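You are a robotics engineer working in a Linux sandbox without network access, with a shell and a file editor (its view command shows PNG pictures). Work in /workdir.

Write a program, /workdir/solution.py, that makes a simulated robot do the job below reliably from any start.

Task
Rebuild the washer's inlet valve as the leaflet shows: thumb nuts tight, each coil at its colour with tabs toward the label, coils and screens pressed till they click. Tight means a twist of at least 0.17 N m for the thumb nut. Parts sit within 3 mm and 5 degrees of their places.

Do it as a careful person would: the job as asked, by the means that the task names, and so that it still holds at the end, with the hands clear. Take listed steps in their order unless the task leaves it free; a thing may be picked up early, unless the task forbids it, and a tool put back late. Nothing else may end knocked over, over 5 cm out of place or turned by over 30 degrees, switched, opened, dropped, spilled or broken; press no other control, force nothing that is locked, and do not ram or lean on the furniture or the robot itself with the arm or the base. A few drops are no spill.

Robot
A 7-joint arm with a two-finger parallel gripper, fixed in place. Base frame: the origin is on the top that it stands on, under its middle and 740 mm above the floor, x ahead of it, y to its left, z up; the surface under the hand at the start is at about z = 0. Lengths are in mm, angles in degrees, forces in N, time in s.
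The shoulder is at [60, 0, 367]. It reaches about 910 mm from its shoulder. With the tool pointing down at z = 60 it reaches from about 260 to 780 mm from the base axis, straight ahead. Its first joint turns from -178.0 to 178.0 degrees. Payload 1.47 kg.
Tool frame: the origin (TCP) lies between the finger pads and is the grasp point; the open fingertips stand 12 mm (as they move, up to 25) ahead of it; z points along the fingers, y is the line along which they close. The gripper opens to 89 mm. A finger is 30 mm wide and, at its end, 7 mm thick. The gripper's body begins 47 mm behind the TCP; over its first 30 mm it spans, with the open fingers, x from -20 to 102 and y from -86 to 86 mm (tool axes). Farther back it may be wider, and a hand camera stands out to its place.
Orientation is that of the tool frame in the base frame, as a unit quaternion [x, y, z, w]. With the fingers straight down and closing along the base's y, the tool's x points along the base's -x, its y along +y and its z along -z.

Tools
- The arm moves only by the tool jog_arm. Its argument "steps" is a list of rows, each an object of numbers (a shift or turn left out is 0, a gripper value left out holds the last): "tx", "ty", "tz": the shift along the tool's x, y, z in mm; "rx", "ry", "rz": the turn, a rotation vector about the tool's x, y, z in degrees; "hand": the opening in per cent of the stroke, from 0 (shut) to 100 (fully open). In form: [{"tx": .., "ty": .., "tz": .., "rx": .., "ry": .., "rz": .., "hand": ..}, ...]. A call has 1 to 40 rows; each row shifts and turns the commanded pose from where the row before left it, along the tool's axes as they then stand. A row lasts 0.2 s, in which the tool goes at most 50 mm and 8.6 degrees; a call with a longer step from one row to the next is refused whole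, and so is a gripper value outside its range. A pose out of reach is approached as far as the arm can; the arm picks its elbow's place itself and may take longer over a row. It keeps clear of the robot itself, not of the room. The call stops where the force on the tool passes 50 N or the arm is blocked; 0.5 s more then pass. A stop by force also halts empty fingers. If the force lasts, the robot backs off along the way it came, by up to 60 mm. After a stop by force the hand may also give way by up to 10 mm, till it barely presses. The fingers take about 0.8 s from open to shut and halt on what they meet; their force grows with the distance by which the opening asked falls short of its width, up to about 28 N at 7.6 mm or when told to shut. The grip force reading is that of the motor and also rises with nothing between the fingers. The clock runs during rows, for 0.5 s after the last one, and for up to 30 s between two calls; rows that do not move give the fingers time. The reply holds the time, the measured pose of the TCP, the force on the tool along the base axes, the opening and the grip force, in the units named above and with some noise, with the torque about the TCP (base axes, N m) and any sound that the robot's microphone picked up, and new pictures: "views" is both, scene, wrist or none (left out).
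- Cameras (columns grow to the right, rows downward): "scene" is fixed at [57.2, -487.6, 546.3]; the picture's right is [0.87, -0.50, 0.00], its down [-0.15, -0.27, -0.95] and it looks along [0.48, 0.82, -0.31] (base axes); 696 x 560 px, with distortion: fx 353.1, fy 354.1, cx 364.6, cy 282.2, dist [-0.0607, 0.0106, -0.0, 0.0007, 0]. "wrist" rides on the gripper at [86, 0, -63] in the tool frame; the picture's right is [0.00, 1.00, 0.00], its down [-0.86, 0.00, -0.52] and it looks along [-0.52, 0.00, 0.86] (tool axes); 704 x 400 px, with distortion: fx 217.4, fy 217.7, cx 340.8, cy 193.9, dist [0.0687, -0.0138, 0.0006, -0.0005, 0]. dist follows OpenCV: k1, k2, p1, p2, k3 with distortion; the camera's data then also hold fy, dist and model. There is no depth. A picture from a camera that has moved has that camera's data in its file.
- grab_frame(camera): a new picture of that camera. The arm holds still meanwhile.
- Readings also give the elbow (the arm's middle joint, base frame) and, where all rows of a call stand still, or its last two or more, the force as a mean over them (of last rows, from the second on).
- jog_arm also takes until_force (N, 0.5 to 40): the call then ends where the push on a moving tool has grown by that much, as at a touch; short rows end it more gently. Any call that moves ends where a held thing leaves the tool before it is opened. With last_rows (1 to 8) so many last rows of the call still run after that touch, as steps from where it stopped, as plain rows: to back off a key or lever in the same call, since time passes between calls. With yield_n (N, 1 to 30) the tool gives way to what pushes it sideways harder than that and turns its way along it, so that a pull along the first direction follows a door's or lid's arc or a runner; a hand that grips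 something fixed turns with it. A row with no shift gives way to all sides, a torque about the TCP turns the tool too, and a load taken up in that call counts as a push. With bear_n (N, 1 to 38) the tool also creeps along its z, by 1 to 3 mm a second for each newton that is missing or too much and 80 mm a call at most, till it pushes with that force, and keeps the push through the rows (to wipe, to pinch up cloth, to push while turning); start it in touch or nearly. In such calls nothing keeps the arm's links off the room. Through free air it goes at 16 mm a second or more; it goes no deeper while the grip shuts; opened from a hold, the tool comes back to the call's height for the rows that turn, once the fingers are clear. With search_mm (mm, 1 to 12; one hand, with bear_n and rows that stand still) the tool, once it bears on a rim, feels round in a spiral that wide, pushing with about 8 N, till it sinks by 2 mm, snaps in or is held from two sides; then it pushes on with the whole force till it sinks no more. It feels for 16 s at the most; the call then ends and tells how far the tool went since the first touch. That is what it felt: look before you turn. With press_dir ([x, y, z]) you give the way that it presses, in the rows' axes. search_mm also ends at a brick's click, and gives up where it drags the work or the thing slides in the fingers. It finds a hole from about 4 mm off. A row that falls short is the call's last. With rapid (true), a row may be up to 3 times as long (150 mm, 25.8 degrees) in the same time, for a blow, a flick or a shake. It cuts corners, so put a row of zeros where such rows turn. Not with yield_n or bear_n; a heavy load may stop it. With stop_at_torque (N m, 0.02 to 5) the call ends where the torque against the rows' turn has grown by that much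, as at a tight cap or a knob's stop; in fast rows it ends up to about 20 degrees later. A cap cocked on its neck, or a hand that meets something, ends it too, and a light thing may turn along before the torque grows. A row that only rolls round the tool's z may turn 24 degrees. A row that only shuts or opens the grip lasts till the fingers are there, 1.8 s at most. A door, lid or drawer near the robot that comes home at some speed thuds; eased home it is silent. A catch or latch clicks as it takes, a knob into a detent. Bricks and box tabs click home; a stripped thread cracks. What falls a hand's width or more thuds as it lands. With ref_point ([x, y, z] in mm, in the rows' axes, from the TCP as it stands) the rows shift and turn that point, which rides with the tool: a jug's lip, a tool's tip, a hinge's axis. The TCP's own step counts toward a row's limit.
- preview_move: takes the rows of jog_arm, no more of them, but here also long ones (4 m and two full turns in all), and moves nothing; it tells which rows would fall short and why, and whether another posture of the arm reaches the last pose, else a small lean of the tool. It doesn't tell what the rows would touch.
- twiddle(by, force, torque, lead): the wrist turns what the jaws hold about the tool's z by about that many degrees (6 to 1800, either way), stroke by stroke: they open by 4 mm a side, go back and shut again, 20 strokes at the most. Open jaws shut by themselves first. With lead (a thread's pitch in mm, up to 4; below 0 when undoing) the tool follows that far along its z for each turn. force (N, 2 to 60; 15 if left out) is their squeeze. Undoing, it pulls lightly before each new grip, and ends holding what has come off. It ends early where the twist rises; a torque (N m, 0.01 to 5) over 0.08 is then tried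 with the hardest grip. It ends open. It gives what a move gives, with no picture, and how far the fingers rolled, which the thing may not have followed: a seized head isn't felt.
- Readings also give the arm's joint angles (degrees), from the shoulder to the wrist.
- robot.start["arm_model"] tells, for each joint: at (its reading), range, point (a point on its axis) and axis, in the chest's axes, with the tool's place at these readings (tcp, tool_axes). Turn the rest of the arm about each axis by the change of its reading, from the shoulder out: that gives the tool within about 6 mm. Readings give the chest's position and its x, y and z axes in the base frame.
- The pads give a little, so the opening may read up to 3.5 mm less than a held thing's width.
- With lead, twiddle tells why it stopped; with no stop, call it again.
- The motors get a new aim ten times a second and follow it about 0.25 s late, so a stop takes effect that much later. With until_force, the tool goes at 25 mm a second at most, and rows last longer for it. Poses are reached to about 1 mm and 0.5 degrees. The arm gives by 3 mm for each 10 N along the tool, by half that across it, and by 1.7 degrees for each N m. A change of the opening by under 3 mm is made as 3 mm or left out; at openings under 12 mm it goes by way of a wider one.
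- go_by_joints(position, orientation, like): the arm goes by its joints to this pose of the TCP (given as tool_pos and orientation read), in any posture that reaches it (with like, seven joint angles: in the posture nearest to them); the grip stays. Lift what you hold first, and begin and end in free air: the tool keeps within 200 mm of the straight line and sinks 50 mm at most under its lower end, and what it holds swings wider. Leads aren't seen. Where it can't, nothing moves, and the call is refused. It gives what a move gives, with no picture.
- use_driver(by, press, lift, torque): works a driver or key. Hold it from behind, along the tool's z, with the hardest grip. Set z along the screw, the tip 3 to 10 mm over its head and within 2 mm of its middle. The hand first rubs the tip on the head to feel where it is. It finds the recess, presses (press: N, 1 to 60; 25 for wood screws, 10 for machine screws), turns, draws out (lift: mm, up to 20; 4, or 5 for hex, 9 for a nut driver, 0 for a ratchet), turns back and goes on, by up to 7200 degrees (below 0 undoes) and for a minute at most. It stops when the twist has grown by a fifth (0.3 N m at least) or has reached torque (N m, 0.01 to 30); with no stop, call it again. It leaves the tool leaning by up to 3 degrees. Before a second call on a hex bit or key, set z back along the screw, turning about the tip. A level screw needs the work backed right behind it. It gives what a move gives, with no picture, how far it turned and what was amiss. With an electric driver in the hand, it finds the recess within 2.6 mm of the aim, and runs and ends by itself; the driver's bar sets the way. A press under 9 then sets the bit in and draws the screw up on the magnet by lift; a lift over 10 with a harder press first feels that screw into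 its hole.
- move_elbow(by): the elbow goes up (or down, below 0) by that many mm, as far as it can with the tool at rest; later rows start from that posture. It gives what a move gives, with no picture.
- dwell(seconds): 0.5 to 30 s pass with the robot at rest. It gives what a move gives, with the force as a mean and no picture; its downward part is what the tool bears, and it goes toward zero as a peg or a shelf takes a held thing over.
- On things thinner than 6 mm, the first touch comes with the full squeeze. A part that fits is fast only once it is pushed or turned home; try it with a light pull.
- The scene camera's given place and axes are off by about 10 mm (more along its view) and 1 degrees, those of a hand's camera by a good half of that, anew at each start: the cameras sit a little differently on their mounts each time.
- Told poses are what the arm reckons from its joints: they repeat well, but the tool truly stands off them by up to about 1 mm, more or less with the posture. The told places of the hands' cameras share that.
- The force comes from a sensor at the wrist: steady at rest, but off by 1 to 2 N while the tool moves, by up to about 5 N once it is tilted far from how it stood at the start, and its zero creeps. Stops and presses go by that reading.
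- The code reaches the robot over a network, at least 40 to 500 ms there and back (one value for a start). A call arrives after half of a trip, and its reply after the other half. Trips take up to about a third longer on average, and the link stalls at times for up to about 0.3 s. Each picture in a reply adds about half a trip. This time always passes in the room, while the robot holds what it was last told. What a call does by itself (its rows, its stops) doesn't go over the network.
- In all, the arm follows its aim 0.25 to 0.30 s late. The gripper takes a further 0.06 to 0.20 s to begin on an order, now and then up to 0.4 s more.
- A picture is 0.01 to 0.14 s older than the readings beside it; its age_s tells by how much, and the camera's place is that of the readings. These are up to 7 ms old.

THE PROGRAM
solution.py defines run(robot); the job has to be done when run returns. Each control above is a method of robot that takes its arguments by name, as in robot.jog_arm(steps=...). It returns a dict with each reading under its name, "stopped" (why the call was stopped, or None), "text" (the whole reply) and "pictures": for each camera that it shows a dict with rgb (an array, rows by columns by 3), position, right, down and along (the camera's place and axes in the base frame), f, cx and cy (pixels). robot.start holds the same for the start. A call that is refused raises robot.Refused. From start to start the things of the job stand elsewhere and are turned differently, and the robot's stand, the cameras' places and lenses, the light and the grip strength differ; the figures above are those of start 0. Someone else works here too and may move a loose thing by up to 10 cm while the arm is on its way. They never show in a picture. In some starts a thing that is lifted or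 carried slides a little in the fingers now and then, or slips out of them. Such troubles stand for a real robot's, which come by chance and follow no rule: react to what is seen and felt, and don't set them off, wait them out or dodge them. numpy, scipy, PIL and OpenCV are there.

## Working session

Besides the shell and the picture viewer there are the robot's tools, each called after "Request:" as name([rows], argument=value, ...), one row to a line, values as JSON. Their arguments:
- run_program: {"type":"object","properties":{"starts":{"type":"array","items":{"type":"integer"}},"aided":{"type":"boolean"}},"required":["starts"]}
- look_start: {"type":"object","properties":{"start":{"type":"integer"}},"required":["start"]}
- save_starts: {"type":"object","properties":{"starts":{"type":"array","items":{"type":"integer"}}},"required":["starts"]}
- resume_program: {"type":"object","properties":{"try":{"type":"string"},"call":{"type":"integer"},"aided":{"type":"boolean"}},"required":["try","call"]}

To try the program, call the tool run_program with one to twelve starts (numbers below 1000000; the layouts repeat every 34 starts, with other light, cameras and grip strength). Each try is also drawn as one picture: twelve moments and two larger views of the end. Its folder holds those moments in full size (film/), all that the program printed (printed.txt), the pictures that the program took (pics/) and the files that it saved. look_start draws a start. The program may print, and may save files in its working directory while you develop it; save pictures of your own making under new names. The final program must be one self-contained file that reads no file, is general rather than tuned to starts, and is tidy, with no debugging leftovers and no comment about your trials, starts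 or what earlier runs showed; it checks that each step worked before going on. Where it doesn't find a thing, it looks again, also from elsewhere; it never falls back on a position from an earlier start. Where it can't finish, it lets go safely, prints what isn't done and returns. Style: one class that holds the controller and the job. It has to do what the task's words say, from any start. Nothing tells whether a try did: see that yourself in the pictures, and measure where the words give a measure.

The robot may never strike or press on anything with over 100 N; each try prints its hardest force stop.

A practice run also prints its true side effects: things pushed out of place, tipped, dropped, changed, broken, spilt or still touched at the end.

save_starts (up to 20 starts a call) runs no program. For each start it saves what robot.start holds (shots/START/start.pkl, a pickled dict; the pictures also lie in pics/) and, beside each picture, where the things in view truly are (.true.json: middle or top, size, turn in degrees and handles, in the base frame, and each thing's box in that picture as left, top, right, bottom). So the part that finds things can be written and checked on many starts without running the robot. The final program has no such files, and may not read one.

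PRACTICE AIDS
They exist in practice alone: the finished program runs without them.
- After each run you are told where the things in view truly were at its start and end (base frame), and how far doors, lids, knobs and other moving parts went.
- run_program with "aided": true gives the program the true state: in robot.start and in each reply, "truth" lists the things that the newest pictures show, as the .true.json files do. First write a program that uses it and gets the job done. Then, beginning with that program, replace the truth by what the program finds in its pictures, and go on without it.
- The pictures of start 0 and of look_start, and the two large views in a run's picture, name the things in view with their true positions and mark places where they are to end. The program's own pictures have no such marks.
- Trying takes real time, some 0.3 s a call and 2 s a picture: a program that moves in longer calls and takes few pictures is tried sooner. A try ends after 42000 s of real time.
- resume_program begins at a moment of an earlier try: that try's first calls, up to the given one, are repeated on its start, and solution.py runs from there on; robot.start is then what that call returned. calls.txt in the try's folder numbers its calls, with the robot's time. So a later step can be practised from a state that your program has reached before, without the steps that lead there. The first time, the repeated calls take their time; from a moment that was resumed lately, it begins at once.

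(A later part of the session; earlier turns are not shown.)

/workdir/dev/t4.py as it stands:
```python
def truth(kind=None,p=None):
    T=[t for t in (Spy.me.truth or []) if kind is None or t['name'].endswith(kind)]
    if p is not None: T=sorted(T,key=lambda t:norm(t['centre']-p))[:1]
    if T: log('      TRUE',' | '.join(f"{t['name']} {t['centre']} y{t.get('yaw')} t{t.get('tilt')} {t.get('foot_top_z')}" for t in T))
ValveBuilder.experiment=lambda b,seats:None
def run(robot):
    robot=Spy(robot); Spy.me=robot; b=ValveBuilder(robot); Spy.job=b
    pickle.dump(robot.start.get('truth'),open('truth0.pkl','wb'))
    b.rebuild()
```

Request:
run_program(starts=[112,113,114,115,116,117,118,119], aided=true)

```text
start 112: the program ran to its end; ended at 1341 s after 531 calls; force stops 0; side effects: none; picture: runs/020_start112/film.png
truly, at the start (base frame, mm): inlet valve body middle [465.0, 236.0, 22.0], turned -135.0 degrees; diaphragm middle [185.0, 151.0, 3.0], turned 6.0 degrees; guide tube middle [179.0, 206.0, 16.0], turned 6.0 degrees; diaphragm middle [240.0, 157.0, 3.0], turned 6.0 degrees; guide tube middle [234.0, 211.0, 16.0], turned 6.0 degrees; diaphragm middle [294.0, 162.0, 3.0], turned 6.0 degrees; guide tube middle [289.0, 217.0, 16.0], turned 6.0 degrees; retainer plate middle [713.0, 328.0, 8.0], turned 8.0 degrees; thumb nut middle [686.0, 269.0, 5.0], turned 8.0 degrees; thumb nut middle [755.0, 278.0, 5.0], turned 8.0 degrees; red coil middle [792.0, 227.0, 14.0], turned 8.0 degrees; yellow coil middle [663.0, 210.0, 14.0], turned 8.0 degrees; blue coil middle [728.0, 219.0, 14.0], turned 8.0 degrees; inlet screen middle [199.0, 263.0, 8.0], turned 6.0 degrees; inlet screen middle [258.0, 269.0, 8.0], turned 6.0 degrees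; diaphragm tray middle [234.0, 211.0, -4.0], turned 6.0 degrees
truly, at the end (base frame, mm): inlet valve body middle [465.0, 236.0, 22.0], turned -135.0 degrees; guide tube middle [434.0, 211.0, 55.0], turned 22.0 degrees; guide tube middle [462.0, 240.0, 55.0], turned -7.0 degrees; guide tube middle [490.0, 268.0, 55.0], turned -15.0 degrees; retainer plate middle [461.0, 239.0, 42.0], turned 45.0 degrees; thumb nut middle [405.0, 182.0, 49.0], turned 8.0 degrees; thumb nut middle [517.0, 296.0, 49.0], turned 7.0 degrees; red coil middle [490.0, 268.0, 65.0], turned -134.0 degrees; yellow coil middle [462.0, 240.0, 65.0], turned -135.0 degrees; blue coil middle [434.0, 211.0, 65.0], turned -134.0 degrees; inlet screen middle [476.0, 180.0, 45.0], turned -41.0 degrees; inlet screen middle [521.0, 226.0, 45.0], turned -9.0 degrees; diaphragm tray middle [234.0, 212.0, -4.0], turned 6.0 degrees; coil tray middle [721.0, 273.0, -2.0], turned 8.0 degrees; small red t-shirt middle [582.0, 487.0, 22.0], its own corners (two of the hem, then the upper outer ends) [[567.0, 517.0, 0.0], [563.0, 491.0, -7.0], [502.0, 420.0, -8.0], [678.0, 524.0, -7.0]], the middle of its top edge [603.0, 445.0, -7.0], 22% lying open; inlet valve leaflet middle [111.0, 451.0, 124.0], turned 10.0 degrees
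Trouble: the guide tube isn't in the fingers.

start 113: the program ran to its end; ended at 1220 s after 567 calls; force stops 0; side effects: none; picture: runs/020_start113/film.png
truly, at the start (base frame, mm): inlet valve body middle [398.0, 348.0, 21.0], turned 11.0 degrees; diaphragm middle [137.0, 272.0, 2.0], turned 13.0 degrees; guide tube middle [124.0, 326.0, 15.0], turned 13.0 degrees; diaphragm middle [190.0, 285.0, 2.0], turned 13.0 degrees; guide tube middle [178.0, 338.0, 15.0], turned 13.0 degrees; diaphragm middle [244.0, 297.0, 2.0], turned 13.0 degrees; guide tube middle [231.0, 351.0, 15.0], turned 13.0 degrees; retainer plate middle [631.0, 504.0, 7.0], turned 14.0 degrees; thumb nut middle [610.0, 442.0, 4.0], turned 14.0 degrees; thumb nut middle [678.0, 460.0, 4.0], turned 14.0 degrees; red coil middle [721.0, 414.0, 13.0], turned 14.0 degrees; yellow coil middle [595.0, 382.0, 13.0], turned 14.0 degrees; blue coil middle [658.0, 398.0, 13.0], turned 14.0 degrees; inlet screen middle [136.0, 385.0, 7.0], turned 13.0 degrees; inlet screen middle [194.0, 399.0, 7.0], turned 13.0 degrees; inlet valve leaflet middle [35.0, 548.0, 123.0], turned 5.0 degrees
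truly, at the end (base frame, mm): inlet valve body middle [398.0, 347.0, 21.0], turned 11.0 degrees; guide tube middle [359.0, 336.0, 54.0], turned -6.0 degrees; guide tube middle [399.0, 343.0, 54.0], turned -7.0 degrees; guide tube middle [438.0, 351.0, 54.0], turned -66.0 degrees; retainer plate middle [397.0, 342.0, 41.0], turned 10.0 degrees; thumb nut middle [320.0, 327.0, 48.0], turned 3.0 degrees; thumb nut middle [477.0, 358.0, 48.0], turned -19.0 degrees; red coil middle [359.0, 336.0, 64.0], turned 11.0 degrees; yellow coil middle [399.0, 343.0, 64.0], turned 11.0 degrees; blue coil middle [438.0, 351.0, 64.0], turned 10.0 degrees; inlet screen middle [420.0, 400.0, 44.0], turned 53.0 degrees; inlet screen middle [357.0, 387.0, 44.0], turned 23.0 degrees; coil tray middle [644.0, 451.0, -3.0], turned 14.0 degrees; diaphragm tray middle [178.0, 338.0, -5.0], turned 13.0 degrees; small red t-shirt middle [487.0, 656.0, 21.0], its own corners (two of the hem, then the upper outer ends) [[469.0, 685.0, -1.0], [468.0, 658.0, -9.0], [416.0, 580.0, -9.0], [578.0, 705.0, -8.0]], the middle of its top edge [513.0, 618.0, -8.0], 22% lying open
Trouble: the guide tube isn't where it was.

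start 114: the program ran to its end; ended at 1368 s after 537 calls; force stops 0; side effects: none; picture: runs/020_start114/film.png
truly, at the start (base frame, mm): inlet valve body middle [458.0, 170.0, 27.0], turned -55.0 degrees; diaphragm middle [162.0, 143.0, 8.0], turned 5.0 degrees; guide tube middle [157.0, 197.0, 21.0], turned 5.0 degrees; diaphragm middle [217.0, 148.0, 8.0], turned 5.0 degrees; guide tube middle [212.0, 203.0, 21.0], turned 5.0 degrees; diaphragm middle [272.0, 153.0, 8.0], turned 5.0 degrees; guide tube middle [267.0, 208.0, 21.0], turned 5.0 degrees; retainer plate middle [700.0, 319.0, 13.0], turned -1.0 degrees; thumb nut middle [664.0, 265.0, 10.0], turned -1.0 degrees; thumb nut middle [734.0, 264.0, 10.0], turned -1.0 degrees; red coil middle [763.0, 208.0, 19.0], turned -1.0 degrees; yellow coil middle [633.0, 210.0, 19.0], turned -1.0 degrees; blue coil middle [698.0, 209.0, 19.0], turned -1.0 degrees; inlet screen middle [177.0, 254.0, 13.0], turned 5.0 degrees; inlet screen middle [236.0, 260.0, 13.0], turned 5.0 degrees; small red t-shirt middle [561.0, 476.0, 27.0], its own corners (two of the hem, then the upper outer ends) [[546.0, 507.0, 5.0], [542.0, 481.0, -2.0], [481.0, 410.0, -3.0], [658.0, 513.0, -2.0]], the middle of its top edge [582.0, 434.0, -2.0], 22% lying open
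truly, at the end (base frame, mm): inlet valve body middle [458.0, 170.0, 27.0], turned -55.0 degrees; guide tube middle [478.0, 135.0, 60.0], turned 40.0 degrees; guide tube middle [455.0, 168.0, 60.0], turned -19.0 degrees; guide tube middle [432.0, 200.0, 60.0], turned -20.0 degrees; retainer plate middle [454.0, 168.0, 47.0], turned -55.0 degrees; thumb nut middle [500.0, 102.0, 54.0], turned -75.0 degrees; thumb nut middle [408.0, 233.0, 54.0], turned -80.0 degrees; red coil middle [432.0, 200.0, 70.0], turned -56.0 degrees; yellow coil middle [455.0, 168.0, 70.0], turned -56.0 degrees; blue coil middle [478.0, 135.0, 70.0], turned -55.0 degrees; inlet screen middle [515.0, 171.0, 50.0], turned 11.0 degrees; inlet screen middle [478.0, 223.0, 50.0], turned 11.0 degrees; coil tray middle [699.0, 264.0, 3.0], turned -1.0 degrees; diaphragm tray middle [212.0, 203.0, 1.0], turned 5.0 degrees; small red t-shirt middle [561.0, 476.0, 27.0], its own corners (two of the hem, then the upper outer ends) [[546.0, 507.0, 5.0], [542.0, 481.0, -2.0], [481.0, 410.0, -3.0], [658.0, 513.0, -2.0]], the middle of its top edge [582.0, 434.0, -2.0], 22% lying open; inlet valve leaflet middle [165.0, 422.0, 129.0], turned 9.0 degrees

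start 115: the program ran to its end; ended at 1193 s after 577 calls; force stops 0; side effects: none; picture: runs/020_start115/film.png
truly, at the start (base frame, mm): inlet valve body middle [485.0, 155.0, 29.0], turned -9.0 degrees; diaphragm middle [179.0, 156.0, 10.0], turned -6.0 degrees; guide tube middle [185.0, 211.0, 23.0], turned -6.0 degrees; diaphragm middle [234.0, 150.0, 10.0], turned -6.0 degrees; guide tube middle [240.0, 205.0, 23.0], turned -6.0 degrees; diaphragm middle [288.0, 145.0, 10.0], turned -6.0 degrees; guide tube middle [294.0, 199.0, 23.0], turned -6.0 degrees; retainer plate middle [728.0, 209.0, 15.0], turned -6.0 degrees; thumb nut middle [687.0, 158.0, 12.0], turned -6.0 degrees; thumb nut middle [757.0, 150.0, 12.0], turned -6.0 degrees; red coil middle [781.0, 92.0, 21.0], turned -6.0 degrees; yellow coil middle [651.0, 106.0, 21.0], turned -6.0 degrees; blue coil middle [716.0, 99.0, 21.0], turned -6.0 degrees; inlet screen middle [216.0, 263.0, 15.0], turned -6.0 degrees; inlet screen middle [275.0, 257.0, 15.0], turned -6.0 degrees
truly, at the end (base frame, mm): inlet valve body middle [485.0, 154.0, 29.0], turned -9.0 degrees; guide tube middle [525.0, 144.0, 62.0], turned -14.0 degrees; guide tube middle [485.0, 150.0, 62.0], turned -41.0 degrees; guide tube middle [446.0, 156.0, 62.0], turned -15.0 degrees; retainer plate middle [486.0, 149.0, 49.0], turned -9.0 degrees; thumb nut middle [564.0, 137.0, 56.0], turned -32.0 degrees; thumb nut middle [406.0, 161.0, 56.0], turned -3.0 degrees; red coil middle [446.0, 156.0, 72.0], turned -10.0 degrees; yellow coil middle [485.0, 150.0, 72.0], turned -9.0 degrees; blue coil middle [525.0, 144.0, 72.0], turned -9.0 degrees; inlet screen middle [524.0, 196.0, 52.0], turned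 -45.0 degrees; inlet screen middle [461.0, 206.0, 52.0], turned -14.0 degrees; coil tray middle [722.0, 154.0, 5.0], turned -6.0 degrees; small red t-shirt middle [636.0, 404.0, 29.0], its own corners (two of the hem, then the upper outer ends) [[628.0, 436.0, 7.0], [619.0, 412.0, 0.0], [544.0, 355.0, -1.0], [738.0, 420.0, 0.0]], the middle of its top edge [648.0, 358.0, 0.0], 22% lying open; diaphragm tray middle [240.0, 205.0, 3.0], turned -6.0 degrees; inlet valve leaflet middle [318.0, 471.0, 131.0], turned -7.0 degrees
Trouble: the diaphragm doesn't come free.
Trouble: the blue coil isn't where it was.

start 116: the program ran to its end; ended at 1169 s after 533 calls; force stops 0; side effects: none; picture: runs/020_start116/film.png
truly, at the start (base frame, mm): inlet valve body middle [399.0, 229.0, 22.0], turned -92.0 degrees; diaphragm middle [155.0, 127.0, 3.0], turned 7.0 degrees; guide tube middle [149.0, 182.0, 17.0], turned 7.0 degrees; diaphragm middle [210.0, 134.0, 3.0], turned 7.0 degrees; guide tube middle [203.0, 188.0, 17.0], turned 7.0 degrees; diaphragm middle [264.0, 140.0, 3.0], turned 7.0 degrees; guide tube middle [258.0, 195.0, 17.0], turned 7.0 degrees; retainer plate middle [670.0, 297.0, 9.0], turned 11.0 degrees; thumb nut middle [646.0, 237.0, 5.0], turned 11.0 degrees; thumb nut middle [715.0, 249.0, 5.0], turned 11.0 degrees; red coil middle [754.0, 201.0, 15.0], turned 11.0 degrees; yellow coil middle [627.0, 177.0, 15.0], turned 11.0 degrees; blue coil middle [691.0, 189.0, 15.0], turned 11.0 degrees; inlet screen middle [167.0, 240.0, 8.0], turned 7.0 degrees; inlet screen middle [227.0, 246.0, 8.0], turned 7.0 degrees; diaphragm tray middle [203.0, 188.0, -4.0], turned 7.0 degrees
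truly, at the end (base frame, mm): inlet valve body middle [399.0, 229.0, 22.0], turned -92.0 degrees; guide tube middle [393.0, 189.0, 56.0], turned 4.0 degrees; guide tube middle [394.0, 229.0, 56.0], turned 35.0 degrees; guide tube middle [396.0, 269.0, 56.0], turned 5.0 degrees; retainer plate middle [394.0, 230.0, 43.0], turned 88.0 degrees; thumb nut middle [391.0, 149.0, 49.0], turned 20.0 degrees; thumb nut middle [396.0, 309.0, 49.0], turned 19.0 degrees; red coil middle [396.0, 269.0, 66.0], turned -92.0 degrees; yellow coil middle [394.0, 229.0, 66.0], turned -92.0 degrees; blue coil middle [393.0, 189.0, 66.0], turned -93.0 degrees; inlet screen middle [445.0, 195.0, 45.0], turned -25.0 degrees; inlet screen middle [447.0, 259.0, 45.0], turned -26.0 degrees; diaphragm tray middle [203.0, 188.0, -4.0], turned 7.0 degrees; inlet valve leaflet middle [204.0, 456.0, 124.0], turned 12.0 degrees; coil tray middle [681.0, 243.0, -2.0], turned 11.0 degrees; small red t-shirt middle [547.0, 468.0, 22.0], its own corners (two of the hem, then the upper outer ends) [[532.0, 499.0, 0.0], [529.0, 472.0, -7.0], [468.0, 400.0, -7.0], [643.0, 507.0, -7.0]], the middle of its top edge [569.0, 427.0, -7.0], 22% lying open
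Trouble: the guide tube isn't where it was.

start 117: the program ran to its end; ended at 1278 s after 704 calls; force stops 1, the hardest at 50 N; side effects: none; picture: runs/020_start117/film.png
truly, at the start (base frame, mm): inlet valve body middle [286.0, -408.0, 29.0], turned -27.0 degrees; diaphragm middle [347.0, -696.0, 10.0], turned 90.0 degrees; guide tube middle [292.0, -695.0, 23.0], turned 90.0 degrees; diaphragm middle [347.0, -641.0, 10.0], turned 90.0 degrees; guide tube middle [292.0, -640.0, 23.0], turned 90.0 degrees; diaphragm middle [347.0, -586.0, 10.0], turned 90.0 degrees; guide tube middle [292.0, -585.0, 23.0], turned 90.0 degrees; retainer plate middle [242.0, -159.0, 15.0], turned 90.0 degrees; thumb nut middle [297.0, -194.0, 12.0], turned 90.0 degrees; thumb nut middle [298.0, -124.0, 12.0], turned 90.0 degrees; red coil middle [353.0, -94.0, 21.0], turned 90.0 degrees; yellow coil middle [352.0, -224.0, 21.0], turned 90.0 degrees; blue coil middle [352.0, -159.0, 21.0], turned 90.0 degrees; inlet screen middle [237.0, -670.0, 15.0], turned 90.0 degrees; inlet screen middle [237.0, -610.0, 15.0], turned 90.0 degrees; diaphragm tray middle [292.0, -640.0, 3.0], turned 90.0 degrees
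truly, at the end (base frame, mm): inlet valve body middle [286.0, -408.0, 29.0], turned -27.0 degrees; diaphragm middle [350.0, -706.0, 10.0], turned 88.0 degrees; guide tube middle [295.0, -704.0, 23.0], turned 88.0 degrees; diaphragm middle [347.0, -586.0, 10.0], turned -25.0 degrees; guide tube middle [297.0, -649.0, 23.0], turned 88.0 degrees; diaphragm middle [248.0, -395.0, 45.0], turned 127.0 degrees; guide tube middle [298.0, -595.0, 23.0], turned 88.0 degrees; retainer plate middle [242.0, -159.0, 15.0], turned 90.0 degrees; thumb nut middle [297.0, -194.0, 12.0], turned 90.0 degrees; thumb nut middle [298.0, -124.0, 12.0], turned 90.0 degrees; red coil middle [353.0, -94.0, 21.0], turned 90.0 degrees; yellow coil middle [352.0, -224.0, 21.0], turned 90.0 degrees; blue coil middle [352.0, -159.0, 21.0], turned 90.0 degrees; inlet screen middle [241.0, -678.0, 15.0], turned 88.0 degrees; inlet screen middle [243.0, -618.0, 15.0], turned 88.0 degrees; diaphragm tray middle [297.0, -649.0, 3.0], turned 88.0 degrees
Trouble: the diaphragm doesn't go in.
Trouble: the diaphragm doesn't go in.
Trouble: the diaphragm doesn't go in.
Trouble: the diaphragm doesn't go in.
Trouble: the diaphragm doesn't go in.
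Trouble: the diaphragm doesn't go in.
Trouble: the diaphragm doesn't go in.
Trouble: the diaphragm doesn't go in.
Trouble: the diaphragm doesn't go in.
Trouble: the diaphragm doesn't go in.
Trouble: the diaphragm doesn't go in.
Trouble: the diaphragm doesn't go in.
Trouble: the diaphragm doesn't go in.
Not done, as the diaphragm can't be fitted. Still to be fitted: diaphragm, diaphragm, guide tube, guide tube, guide tube, retainer plate, thumb nut, thumb nut, screen, screen, red coil, yellow coil, blue coil.

start 118: the program ran to its end; ended at 1036 s after 415 calls; force stops 0; side effects: none; picture: runs/020_start118/film.png
truly, at the start (base frame, mm): inlet valve body middle [482.0, 211.0, 30.0], turned -178.0 degrees; diaphragm middle [188.0, 176.0, 11.0], turned -4.0 degrees; guide tube middle [191.0, 231.0, 25.0], turned -4.0 degrees; diaphragm middle [243.0, 173.0, 11.0], turned -4.0 degrees; guide tube middle [246.0, 228.0, 25.0], turned -4.0 degrees; diaphragm middle [297.0, 169.0, 11.0], turned -4.0 degrees; guide tube middle [301.0, 224.0, 25.0], turned -4.0 degrees; retainer plate middle [740.0, 254.0, 17.0], turned -3.0 degrees; thumb nut middle [702.0, 201.0, 13.0], turned -3.0 degrees; thumb nut middle [772.0, 197.0, 13.0], turned -3.0 degrees; red coil middle [799.0, 141.0, 23.0], turned -3.0 degrees; yellow coil middle [669.0, 148.0, 23.0], turned -3.0 degrees; blue coil middle [734.0, 144.0, 23.0], turned -3.0 degrees; inlet screen middle [220.0, 284.0, 16.0], turned -4.0 degrees; inlet screen middle [280.0, 281.0, 16.0], turned -4.0 degrees; diaphragm tray middle [246.0, 228.0, 4.0], turned -4.0 degrees
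truly, at the end (base frame, mm): inlet valve body middle [482.0, 211.0, 30.0], turned -178.0 degrees; guide tube middle [441.0, 215.0, 64.0], turned -33.0 degrees; guide tube middle [481.0, 216.0, 64.0], turned -31.0 degrees; guide tube middle [521.0, 217.0, 64.0], turned -32.0 degrees; retainer plate middle [482.0, 216.0, 51.0], turned 2.0 degrees; thumb nut middle [562.0, 218.0, 57.0], turned -25.0 degrees; thumb nut middle [417.0, 222.0, 61.0], turned -141.0 degrees; red coil middle [799.0, 141.0, 23.0], turned -3.0 degrees; yellow coil middle [669.0, 148.0, 23.0], turned -3.0 degrees; blue coil middle [734.0, 144.0, 23.0], turned -3.0 degrees; inlet screen middle [220.0, 284.0, 16.0], turned -4.0 degrees; inlet screen middle [280.0, 281.0, 16.0], turned -4.0 degrees; coil tray middle [737.0, 199.0, 6.0], turned -3.0 degrees
Trouble: the thumb nut isn't in the fingers.
Trouble: the thumb nut isn't on its seat.
Trouble: something is in the way to the thumb nut.
Not done, as no thumb nut is to be found. Still to be fitted: thumb nut, screen, screen, red coil, yellow coil, blue coil.

start 119: the program ran to its end; ended at 1242 s after 507 calls; force stops 0; side effects: none; picture: runs/020_start119/film.png
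truly, at the start (base frame, mm): inlet valve body middle [465.0, -302.0, 27.0], turned 34.0 degrees; diaphragm middle [755.0, -238.0, 8.0], turned -179.0 degrees; guide tube middle [756.0, -293.0, 21.0], turned -179.0 degrees; diaphragm middle [700.0, -239.0, 8.0], turned -179.0 degrees; guide tube middle [701.0, -294.0, 21.0], turned -179.0 degrees; diaphragm middle [645.0, -239.0, 8.0], turned -179.0 degrees; guide tube middle [646.0, -294.0, 21.0], turned -179.0 degrees; retainer plate middle [216.0, -353.0, 13.0], turned -179.0 degrees; thumb nut middle [251.0, -298.0, 10.0], turned -179.0 degrees; thumb nut middle [181.0, -298.0, 10.0], turned -179.0 degrees; red coil middle [150.0, -244.0, 19.0], turned -179.0 degrees; yellow coil middle [280.0, -242.0, 19.0], turned -179.0 degrees; blue coil middle [215.0, -243.0, 19.0], turned -179.0 degrees; inlet screen middle [731.0, -348.0, 13.0], turned -179.0 degrees; inlet screen middle [671.0, -349.0, 13.0], turned -179.0 degrees; coil tray middle [216.0, -298.0, 3.0], turned -179.0 degrees
truly, at the end (base frame, mm): inlet valve body middle [465.0, -301.0, 27.0], turned 34.0 degrees; guide tube middle [502.0, -284.0, 60.0], turned 154.0 degrees; guide tube middle [468.0, -306.0, 60.0], turned 154.0 degrees; guide tube middle [435.0, -328.0, 60.0], turned 154.0 degrees; retainer plate middle [469.0, -305.0, 47.0], turned -146.0 degrees; thumb nut middle [401.0, -350.0, 54.0], turned -138.0 degrees; thumb nut middle [534.0, -261.0, 54.0], turned -129.0 degrees; red coil middle [435.0, -328.0, 71.0], turned 34.0 degrees; yellow coil middle [468.0, -306.0, 71.0], turned 34.0 degrees; blue coil middle [502.0, -284.0, 71.0], turned 34.0 degrees; inlet screen middle [465.0, -244.0, 50.0], turned 171.0 degrees; inlet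 screen middle [412.0, -280.0, 50.0], turned -177.0 degrees; diaphragm tray middle [701.0, -294.0, 1.0], turned -180.0 degrees; coil tray middle [216.0, -298.0, 3.0], turned -179.0 degrees; small red t-shirt middle [329.0, -536.0, 27.0], its own corners (two of the hem, then the upper outer ends) [[341.0, -568.0, 5.0], [347.0, -542.0, -2.0], [415.0, -477.0, -3.0], [230.0, -564.0, -2.0]], the middle of its top edge [312.0, -493.0, -2.0], 22% lying open; inlet valve leaflet middle [708.0, -566.0, 129.0], turned -176.0 degrees
```

```bash
cd /workdir/dev && wc -l p1_geom.py p2_find.py p3_arm.py p4_job.py devlog.py t4.py && cat p4_job.py
```

```text
  376 p1_geom.py
  172 p2_find.py
  271 p3_arm.py
  464 p4_job.py
   47 devlog.py
    9 t4.py
 1339 total

    def read_label(self):
        """The colour that the label gives each of the three places. Its paper sets the white balance."""
        paper = grid(spread(58, 1), LABEL_Y - 10 + spread(2, 1), [LABEL_Z])[None]
        patches = np.array([grid(x + spread(12, 3), LABEL_Y + spread(3, 1.5), [LABEL_Z]) for x in CUPS])
        for view in self.views_of(self.valve.p, product((230, 300), (0, 70, -70, 140), (-25,))):
            white, colours = (sample(view.rgb, project(view, points @ self.valve.R.T + self.valve.p))
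                              for points in (paper, patches))
            white = np.percentile(white[0], 80, axis=0) + 1
            shares = {colour: has_tint(colours * white.mean() / white, colour, 0.22).mean(1) for colour in COLOURS}
            log('label', white, shares)
            for order in permutations(COLOURS):
                if min(shares[colour][i] for i, colour in enumerate(order)) > 0.5:
                    self.gains = white.mean() / white
                    return order
        raise RuntimeError("the label can't be read")

    def watch_valve(self, view, least=0.55, guess=None):
        """Brings the valve's place up to date from a picture; says whether it shows there."""
        valve, score = match_valve(view, guess or self.valve, 6, 2, self.fitted, self.in_hand())
        if score > least:
            level = Thing("valve", np.r_[valve.p[:2], self.valve.p[2]], turn(Z * heading(valve.R[:, 0])))
            others = [placed(part, level.p, level.R) for part in self.fitted] + self.in_hand()
            was = self.valve  # dev
            self.valve = fit([view], level, [2, 2, 0], [0, 0, 1], others)
            log('valve', score, self.valve.p - was.p, turn_of(self.valve.R @ was.R.T)[2])
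        return score > least

    def regain_valve(self):
        """Looks for the valve around where it last was."""
        for view in self.views_of(self.valve.p, product((280, 380), (0, 70, -70), (-22,))):
            if self.watch_valve(view) or self.watch_valve(view, 0.45, detect_valve(view, self.valve.p[2], self.fitted)[0]):
                return
        raise RuntimeError("the valve can't be found again")

    # ----------------------------------------------------------------------- finding parts

    def sightings(self, view, kind, centre, radius, others):
        """What looks like that kind of part around centre. A coil that has gone missing may have fallen over."""
        dropped = kind in COILS and any(part.kind == kind for part in self.missed)
        return (detect_dropped if dropped else detect)(view, kind, centre, radius, others)

    def candidates(self, view, kinds, centre, radius):
        """The loose parts of these kinds that a picture seems to show around centre, likeliest first."""
        found, kept = [], []
        for kind in kinds:
            level = self.valve.p[2] + HANDLING[kind].tray_z
            found += self.sightings(view, kind, np.r_[centre[:2], level], radius, self.assembly() + self.in_hand())
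        for score, part in sorted(found, key=lambda item: -item[0] - 0.3 * (HANDLING[item[1].kind].ways > 0)):
            beside_tall = norm((self.tall - part.p)[:, :2]).min(initial=99) < 25
            if score > 0.4 and not beside_tall and not any(overlap(part, other) for other in kept + [self.valve]):
                kept.append(part)
                log('   cand', score, part)
        return kept

    def take_stock(self, centre, roll=0):
        """Looks around centre from close by and brings the list of loose parts up to date."""
        centre = np.r_[centre[:2], self.valve.p[2]]
        for view in self.views_of(centre, product((250, 330), (roll, 0, 50, -50), (-20, -30, -5, 10))):
            fresh = self.candidates(view, HANDLING, centre, 170)
            self.loose = fresh + [part for part in self.loose if not any(overlap(part, new) for new in fresh) and (
                norm(part.p - centre) > 150 or not in_full_view(view, part) or overlap(part, self.valve))]
            return

    def places_to_search(self, kind):
        """Where a part may be: where one was missed, where one shows from high up, then all round the valve."""
        yield from (part.p for part in self.missed[::-1] if part.kind == kind)
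        for view in self.views_of(self.valve.p, [(450, roll, -22) for roll in (90, -90, 0)]):
            yield from (part.p for part in self.candidates(view, [kind], self.valve.p, 480)[:3])
        for radius, bearing in product((220, 330), range(0, 360, 45)):
            yield self.valve.p + turn(Z * bearing) @ X * radius

    def find(self, kind):
        """A loose part of that kind."""
        places, rolls = self.places_to_search(kind), cycle((0, 40, -40))
        while not (known := [part for part in self.loose if part.kind == kind]):
            place = next(places, None)
            if place is None:
                raise LookupError(f"no {kind} is to be found")
            self.take_stock(place, next(rolls))
        return min(known, key=lambda part: norm(part.p - self.valve.p))

    # ----------------------------------------------------------------------- planning grips

    @staticmethod
    def grip_point(part, R, offset=0.0):
        """Where the TCP goes to grip a standing part, offset from the pads' middle toward their low corners."""
        handling, low_side = HANDLING[part.kind], -np.sign(R[2, 0]) * R[:, 0]
        corner_drop = min(9.5, 15 - offset) * abs(R[2, 0] / R[2, 2])
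        tips = part.p + part.R[:, 2] * (handling.grip_z + corner_drop) - offset * low_side
        return tips - R[:, 2] * tip_reach(handling.width)

    def ranked(self, poses, opening):
        """Those of the poses (p, R, handicap) that have room and are in reach, the roomy and upright ones first."""
        obstacles, costs = self.obstacles(), []
        for p, R, handicap in poses:
            room = self.clearance(obstacles, p, R, opening)
            roll = abs(wrap(heading(R[:, 1]) - 90 - heading(self.shoulder - p)))
            cost = handicap + angle_between(R[:, 2], -Z) + 0.03 * roll + 0.7 * max(0, 10 - room)
            costs.append(cost if room > 0 else np.inf)
        for i in np.argsort(costs):
            p, R, _ = poses[i]
            if costs[i] < np.inf and all(self.posture(p - back * R[:, 2], R, 4) is not None for back in (0, 90, 130)):
                yield p, R

    def placings(self, held, place, ways=None):
        """The tool's poses that put a part, held like this, just over a place, turned in any of so many ways."""
        ways = ways or HANDLING[place.kind].ways or 12
        axes = [turn(Z * 360 * i / ways) @ place.R @ held.R.T for i in range(ways)]
        return self.ranked([(place.p + 8 * Z - R @ held.p, R, 0) for R in axes], HANDLING[place.kind].width + 10)

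    def grips(self, part, seat):
        """The tool's poses that grip a part so that it can then be seated."""
        handling = HANDLING[part.kind]
        yaws = heading(part.R[:, 0]) + np.array([0, 180]) if handling.ways else \
            heading(self.shoulder - part.p) + spread(140, 20)
        poses = []
        for yaw, lean in product(yaws, spread(27, 3)):
            R = tool_axes(yaw, lean)
            poses.append((self.grip_point(part, R, 9 * (part.kind in FLANGED and abs(lean) > 7)), R, 0))
        for p, R in chain(self.ranked(poses, handling.width + 16), self.ranked(poses, handling.width + 7)):
            if next(self.placings(relative(part, p, R), self.on_valve(seat)), None):
                yield p, R

    def righting_grips(self, coil):
        """The tool's poses that grip a fallen coil, first those from which it can be turned upright."""
        poses = []
        for flip, lean in product((0, 180), LEANS):
            R = tool_axes(heading(coil.R[:, 2]) + flip, lean)
            after = tool_axes(0, righting_lean(R.T @ coil.R))
            depth = min((15 * abs(axes[2, 0]) - 9) / axes[2, 2] for axes in (R, after))
            p = coil.p + 12 * coil.R[:, 2] + R[:, 2] * (depth - tip_reach(HANDLING[coil.kind].width))
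            poses.append((p, R, 2 * max(10, angle_between(after @ R.T @ coil.R[:, 2], Z))))
        return self.ranked(poses, HANDLING[coil.kind].width + 16)

    # ----------------------------------------------------------------------- picking

    def approach(self, part, grips):
        """Brings the open hand to 45 mm from one of the grips; gives the part's place in that grip."""
        for p, R in islice(grips, 0, 24, 3):
            log('grip', p, heading(R[:, 1]) - 90, R[:, 2])
            if self.travel(p - 110 * R[:, 2], R):
                width = HANDLING[part.kind].width
                self.set_opening(width + (16 if self.clearance(self.obstacles(), p, R, width + 16) > 0 else 7))
                in_reach = "fall short" not in self.robot.preview_move(steps=self.rows_to(p, R, 15))["text"]
                if in_reach and self.glide(p - 45 * R[:, 2], step=20):
                    return relative(part, p, R)
        raise RuntimeError(f"the hand can't get at the {part.kind}")

    def confirm(self, view, part):
        """The part as a picture from close by shows it; None if it lies otherwise and needs a new approach."""
        floor = self.valve.p[2] + HANDLING[part.kind].tray_z if has_fallen(part) else part.p[2]
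        found = self.sightings(view, part.kind, np.r_[part.p[:2], floor], 0, self.loose + self.assembly())
        score, seen = max(found, key=lambda item: item[0], default=(0, None))
        mistaken = part.kind not in COILS and any(overlap(coil, part) for coil in self.candidates(view, COILS, part.p, 0))
        log('sight', score, seen, mistaken)
        if score < 0.38 or mistaken:
            self.missed.append(part)
            raise RuntimeError(f"the {part.kind} isn't where it was")
        ways = 4 if has_fallen(seen) else HANDLING[part.kind].ways or 36
        twins = [spun(seen, seen.R[:, 2] * 360 * i / ways) for i in range(ways)]
        seen = min(twins, key=lambda twin: norm(turn_of(twin.R @ part.R.T)))
        if norm(turn_of(seen.R @ part.R.T)) > 12:
            self.loose.append(seen)
            return None
        return seen

    def refine(self, views, part):
        """A part fitted to those of the pictures that show it well."""
        others, turn_play, good = self.loose + self.assembly(), [0, 0, 3 * (HANDLING[part.kind].ways > 0)], []
        for view in views:
            seen = best_shift(view, [part], grid(spread(3, 0.7), spread(3, 0.7), [0]), others)
            good += [view] * (edge_score(view, seen, others) > 0.35)
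        return fit(good, part, [5, 5, 5 * (len(good) > 1)], turn_play, others, reaches=(4, 3, 2, 1.5, 1.25))

    def fetch(self, seat):
        """Takes up a part for a seat. One that has fallen over is first stood up."""
        for _ in range(6):
            known = self.find(seat.kind)
            self.loose = [other for other in self.loose if other is not known]
            grip = self.approach(known, self.righting_grips(known) if has_fallen(known) else self.grips(known, seat))
            view = self.look()
            if part := self.confirm(view, known):
                self.pick(part, grip, [view])
                if not has_fallen(part):
                    return
                self.set_down()
        raise RuntimeError(f"the {seat.kind} can't be taken up the right way round")

    def pick(self, part, grip, views):
        """Grips and lifts the part before the hand, looking at it twice more on the way down."""
        handling, hover = HANDLING[part.kind], 2.5 * (part.kind in FLANGED)
        for back in (18, hover, hover):
            R = turn(Z * turn_of(part.R @ (self.aim_R @ grip.R).T)[2]) @ self.aim_R
            goal = part.p - R @ (grip.p + back * Z)
            if not self.glide(goal, R, step=5, until_force=5) and norm(self.p - goal) > 2.5:
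                raise RuntimeError(f"something is in the way to the {part.kind}")
            if len(views) < 3:
                views.append(self.look())
                part = self.refine(views, part)
                log('sighted', part); truth(part.kind, part.p)
        if hover:
            self.set_opening(handling.width + 5)
            self.glide(self.aim_p - 7 * Z, step=0.7, until_force=3)
            part = part._replace(p=np.r_[part.p[:2], placed(grip, self.p, self.R).p[2]])
            part = fit(views[1:2], part, [3, 3, 0], [0, 0, 0], reaches=(4, 3, 2, 1.5))
            log('touched', part)
        self.set_opening(handling.width - 9)
        held = relative(part, self.p, self.R)
        self.held = held._replace(p=held.p * [1, 0, 1])
        self.taken.append(part)
        self.check_grip()
        if not self.withdraw(max(20, handling.entry + 5)):
            raise RuntimeError(f"the {part.kind} doesn't come free")

    def check_grip(self):
        """Makes sure that the fingers still hold what they took."""
        if self.held and (abs(self.opening - HANDLING[self.held.kind].width) > 3.5 or self.reply["finger_force"] < 2):
            self.missed += self.in_hand()
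            self.release()
            raise RuntimeError(f"the {self.missed[-1].kind} isn't in the fingers")

    def withdraw(self, length):
        """Draws the hand back gently, straight up with a part that is on the valve; says whether it came free."""
        way = Z if any(overlap(part, self.valve) for part in self.in_hand()) else -self.aim_R[:, 2]
        free = self.glide(self.aim_p + length * way, step=5, until_force=7)
        self.check_grip()
        return free

    def release(self):
        self.set_opening(max(self.opening, HANDLING[self.held.kind].width) + 10)
        self.held = None
        self.withdraw(30)

    def carry(self, poses, rise):
        """Takes the held part to so far over one of the poses; says whether it got there."""
        for p, R in islice(poses, 3):
            arrived = self.travel(p + rise * Z, R)
            self.check_grip()
            if arrived:
                return True
        return False

    def set_down(self):
        """Puts the held part, as upright as the hand can turn it, on a free place from which a part was taken."""
        kind, plate = self.held.kind, "retainer plate"
        axes = tool_axes(0, righting_lean(self.held.R)) @ self.held.R
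        for spot in sorted(self.taken, key=lambda part: abs(norm(part.p - self.shoulder) - EASY_REACH)):
            crowded = any(overlap(spot, other) or norm(spot.p - other.p) < 45 for other in self.loose + [self.valve])
            if crowded or (spot.kind == plate) != (kind == plate):
                continue
            place = Thing(kind, np.r_[spot.p[:2], self.valve.p[2] + HANDLING[kind].tray_z], axes)
            if self.carry(self.placings(self.held, spot) if kind == plate else self.placings(self.held, place, 12), 40):
                self.glide(self.aim_p - 60 * Z, step=2.5, until_force=4)
                self.missed += self.in_hand()
                log('set down', self.missed[-1]); self.look()
                return self.release()
        raise RuntimeError(f"there is no place to put the {kind} down")

    # ----------------------------------------------------------------------- seating

    def watch_held(self, view):
        """Finds whether a part that shows well between the fingers has slid in them."""
        was = self.in_hand()[0]
        guesses = [spun(was, self.R[:, 1] * angle) for angle in spread(20, 4)]
        slid = best_shift(view, guesses, grid(spread(8, 1), [0], spread(8, 1)) @ self.R.T)
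        slid = fit([view], slid, [3, 0.3, 3], [0.2, 5, 0.2], axes=self.R)
        kept = fit([view], was, [0.5, 0.3, 0], [0.2, 0.3, 0.2], axes=self.R)
        log('held', *[(edge_score(view, t), (t.p - was.p) @ self.R, turn_of(t.R @ was.R.T) @ self.R) for t in (kept, slid)], edge_score(view, was)); truth(was.kind, was.p)
        if HANDLING[was.kind].width > 20 and edge_score(view, slid) > edge_score(view, kept) + 0.08:
            self.held = relative(slid, self.p, self.R)
            log('SLID')

    def seat_pose(self, seat):
        """The tool's pose, turned as little as may be, that has the held part on its seat."""
        seat, now, ways = self.on_valve(seat), self.aim_R @ self.held.R, HANDLING[seat.kind].ways
        off = turn_of(now @ seat.R.T)[2]
        R = turn(Z * (off - (wrap(off * ways) / ways if ways else 0))) @ seat.R @ self.held.R.T
        return seat.p - R @ self.held.p, R

    def line_up(self, seat):
        """Brings the held part just over its seat, going by pictures of both."""
        arrived = regained = False
        for _ in range(6):
            if not arrived and not self.carry(self.placings(self.held, self.on_valve(seat)), 100 - seat.p[2]):
                break
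            view = self.look()
            self.check_grip()
            self.watch_held(view)
            if not self.watch_valve(view) and not regained:
                self.regain_valve()
                arrived, regained = False, True
                continue
            p, R = self.seat_pose(seat)
            p += (HANDLING[seat.kind].entry + 10) * Z
            close = norm(p - self.p) < 2
            arrived = self.glide(p, R, step=5, until_force=6)
            self.check_grip()
            if arrived and close:
                return
        raise RuntimeError(f"the {seat.kind} can't be brought over its seat")

    def lower(self, seat, aside=0 * X):
        """Lowers the held part till it touches."""
        p, R = self.seat_pose(seat)
        self.glide(p + aside - 4 * Z, R, step=1.5, until_force=4)
        log('lower', self.p - p, self.reply['force'], self.reply.get('heard'))
        self.check_grip()

    def feel_round(self):
        """Lets the held part feel for the opening on whose rim it stands."""
        self.note(self.robot.jog_arm(steps=[{}] * 3, bear_n=6, search_mm=3, press_dir=(-Z @ self.R).tolist()))
        self.adopt_pose()
        self.check_grip()

    def insert(self, seat):
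        """Puts the held part into its seat. A diaphragm, which cocks if dragged, is tried at spot after spot."""
        def inside():
            log('height', self.p[2] - self.seat_pose(seat)[0][2])
            return self.p[2] - self.seat_pose(seat)[0][2] < HANDLING[seat.kind].inside

        self.clicked = False
        self.line_up(seat)
        self.lower(seat)
        for bearing in (0, 180, 60, 240, 120, 300) if seat.kind == "diaphragm" else (None, None):
            if inside():
                return
            if bearing is None:
                self.feel_round()
                log('search')
            else:
                aside = turn(Z * bearing) @ X * 1.8
                self.glide(self.seat_pose(seat)[0] + aside + 12 * Z, step=2, until_force=6)
                self.lower(seat, aside)
        if not inside():
            raise RuntimeError(f"the {seat.kind} doesn't go in")

    def descend_to(self, p, R):
        """Brings the empty hand down to a pose at the valve, going by a picture; says whether it got there."""
        pose = relative(Thing("tool", p, R), self.valve.p, self.valve.R)
        for regained in (False, True):
            _, p, R = self.on_valve(pose)
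            if self.travel(p + 55 * Z, R) and (self.watch_valve(self.look()) or regained):
                _, p, R = self.on_valve(pose)
                return self.glide(p, R, step=4, until_force=4) or norm(self.p - p) < 3
            self.regain_valve()
        return False

    def press(self, seat):
        """Presses the part on a seat down with both fingertips, harder each time; says whether it clicked."""
        opening, between_tips = PRESSED[seat.kind]
        p = self.on_valve(seat).p + self.valve.R @ between_tips + tip_reach(opening) * Z
        yaws = heading(self.valve.R[:, 1]) + np.arange(0, 360, 180 if seat.kind in COILS else 30)
        self.set_opening(opening)
        for _, R in islice(self.ranked([(p + 5 * Z, tool_axes(yaw), 0) for yaw in yaws], opening), 2):
            if not self.clicked and self.descend_to(p + 6 * Z, R):
                above = self.aim_p
                for force in (20, 30, 40):
                    if not self.clicked:
                        self.glide(above - (9 + 0.4 * force) * Z, R, step=1.5, until_force=force)
                        log('press', force, self.p - p, self.reply['force'], self.reply.get('heard'))
                self.glide(above + 5 * Z, R, step=5)
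                self.withdraw(20)
        return self.clicked

    def tighten(self, seat):
        """Runs the nut that stands on its stud down; says whether it came tight."""
        p, obstacles = self.grip_point(self.on_valve(seat), tool_axes(0)) + 5.5 * Z, self.obstacles()
        facing, tight = heading(self.shoulder - p), False

        def merit(roll):
            room = [self.clearance(obstacles, p + 10 * Z, tool_axes(facing + roll - swept), 31)
                    for swept in range(0, 211, 15)]
            return min(*room, 4) - 0.01 * abs(roll - 80)

        if self.descend_to(p, tool_axes(facing + max(range(0, 161, 20), key=merit))):
            for torque in NUT_TORQUES:
                reply = self.note(self.robot.twiddle(by=1080, lead=THREAD_PITCH, torque=torque, force=15))
                log('twiddle', reply['stopped'], reply.get('fingers rolled'), self.p - p, reply.get('heard'))
                self.adopt_pose()
                if tight := "torque asked" in str(reply["stopped"]):
                    break
        self.withdraw(30)
        return tight

    def seen_on_seat(self, view, seat):
        """Whether a picture shows the part on its seat."""
        part, ways = self.on_valve(seat), HANDLING[seat.kind].ways
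        others = [self.valve] + [self.on_valve(other) for other in self.fitted if other is not seat]
        seen = fit([view], part, [2, 2, 2], [3, 3, 3 * (ways > 0)], others[1:])
        shift, spin = norm(middle_of(seen) - middle_of(part)), norm(turn_of(seen.R @ part.R.T))
        log('seat', seat.kind, edge_score(view, seen, others[1:]), tint_shares(view, seen, others[1:]), shift, spin); truth(seat.kind, part.p)
        return edge_score(view, seen, others[1:]) > 0.33 and shift < 3 and spin < 5

    def is_seated(self, seat):
        """Whether the part is seen on its seat, from here or else from another side."""
        self.set_opening(HANDLING[seat.kind].width + 16)
        elsewhere = self.views_of(self.on_valve(seat).p, product((170,), (0, 70, -70), (-20,)))
        return any(self.seen_on_seat(view, seat) for view in chain([self.look()], elsewhere))

    # ----------------------------------------------------------------------- the job

    def survey(self):
        """Finds the valve and what is around it; gives the seats in the order in which they are filled."""
        self.spot_valve()
        sets = self.stereo_sets()
        self.map_surroundings(sets)
        self.calibrate()
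        self.map_surroundings(sets)
        places = [(kind, x, 0) for kind in ("diaphragm", "guide tube") for x in CUPS] + [("retainer plate", 0, 0)]
        places += [("thumb nut", x, 0) for x in STUDS] + [("screen", x, PORT_Y) for x in PORTS]
        places += [(colour + " coil", x, 0) for colour, x in zip(self.read_label(), CUPS)]
        return [Thing(kind, np.array([x, y, HANDLING[kind].seat_z]), np.eye(3)) for kind, x, y in places]

    def install(self, seat):
        """Fetches a part, fits it and makes it fast."""
        self.fetch(seat)
        self.insert(seat)
        self.release()
        fast = self.tighten(seat) if seat.kind == "thumb nut" else seat.kind not in PRESSED or self.press(seat)
        if not self.is_seated(seat):
            self.loose.append(self.on_valve(seat))
            raise RuntimeError(f"the {seat.kind} isn't on its seat")
        self.fitted.append(seat)
        if not fast:
            print(f"Not done: a {seat.kind} is on its seat, but didn't click or come tight.")

    def free_hand(self):
        """Draws back from a mishap and puts down what is held."""
        if not self.withdraw(45) and self.held:
            self.loose += self.in_hand()
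            self.release()
        if self.held:
            self.set_down()

    def fill(self, seat):
        """Fills a seat, taking stock and starting over after each mishap."""
        for attempt in range(ATTEMPTS):
            try:
                log('=====', seat.kind, seat.p[0], time.process_time())
                if attempt:
                    self.free_hand()
                    self.take_stock(self.p)
                return self.install(seat)
            except (RuntimeError, self.robot.Refused) as trouble:
                print(f"Trouble: {trouble}.")
                log('TROUBLE', trouble); self.look()
        raise RuntimeError(f"the {seat.kind} can't be fitted")

    def rebuild(self):
        """Does the whole job, and ends with the hand empty and clear."""
        seats, troubles = [], (RuntimeError, LookupError, self.robot.Refused)
        try:
            seats = self.survey()
            self.experiment(seats)  # dev
            for seat in seats:
                self.fill(seat)
        except troubles as trouble:
            log('GAVE UP', traceback.format_exc())
            left = ", ".join(seat.kind for seat in seats[len(self.fitted):]) or "all parts"
            print(f"Not done, as {trouble}. Still to be fitted: {left}.")
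        with suppress(*troubles):
            self.free_hand()
            self.withdraw(60)
```

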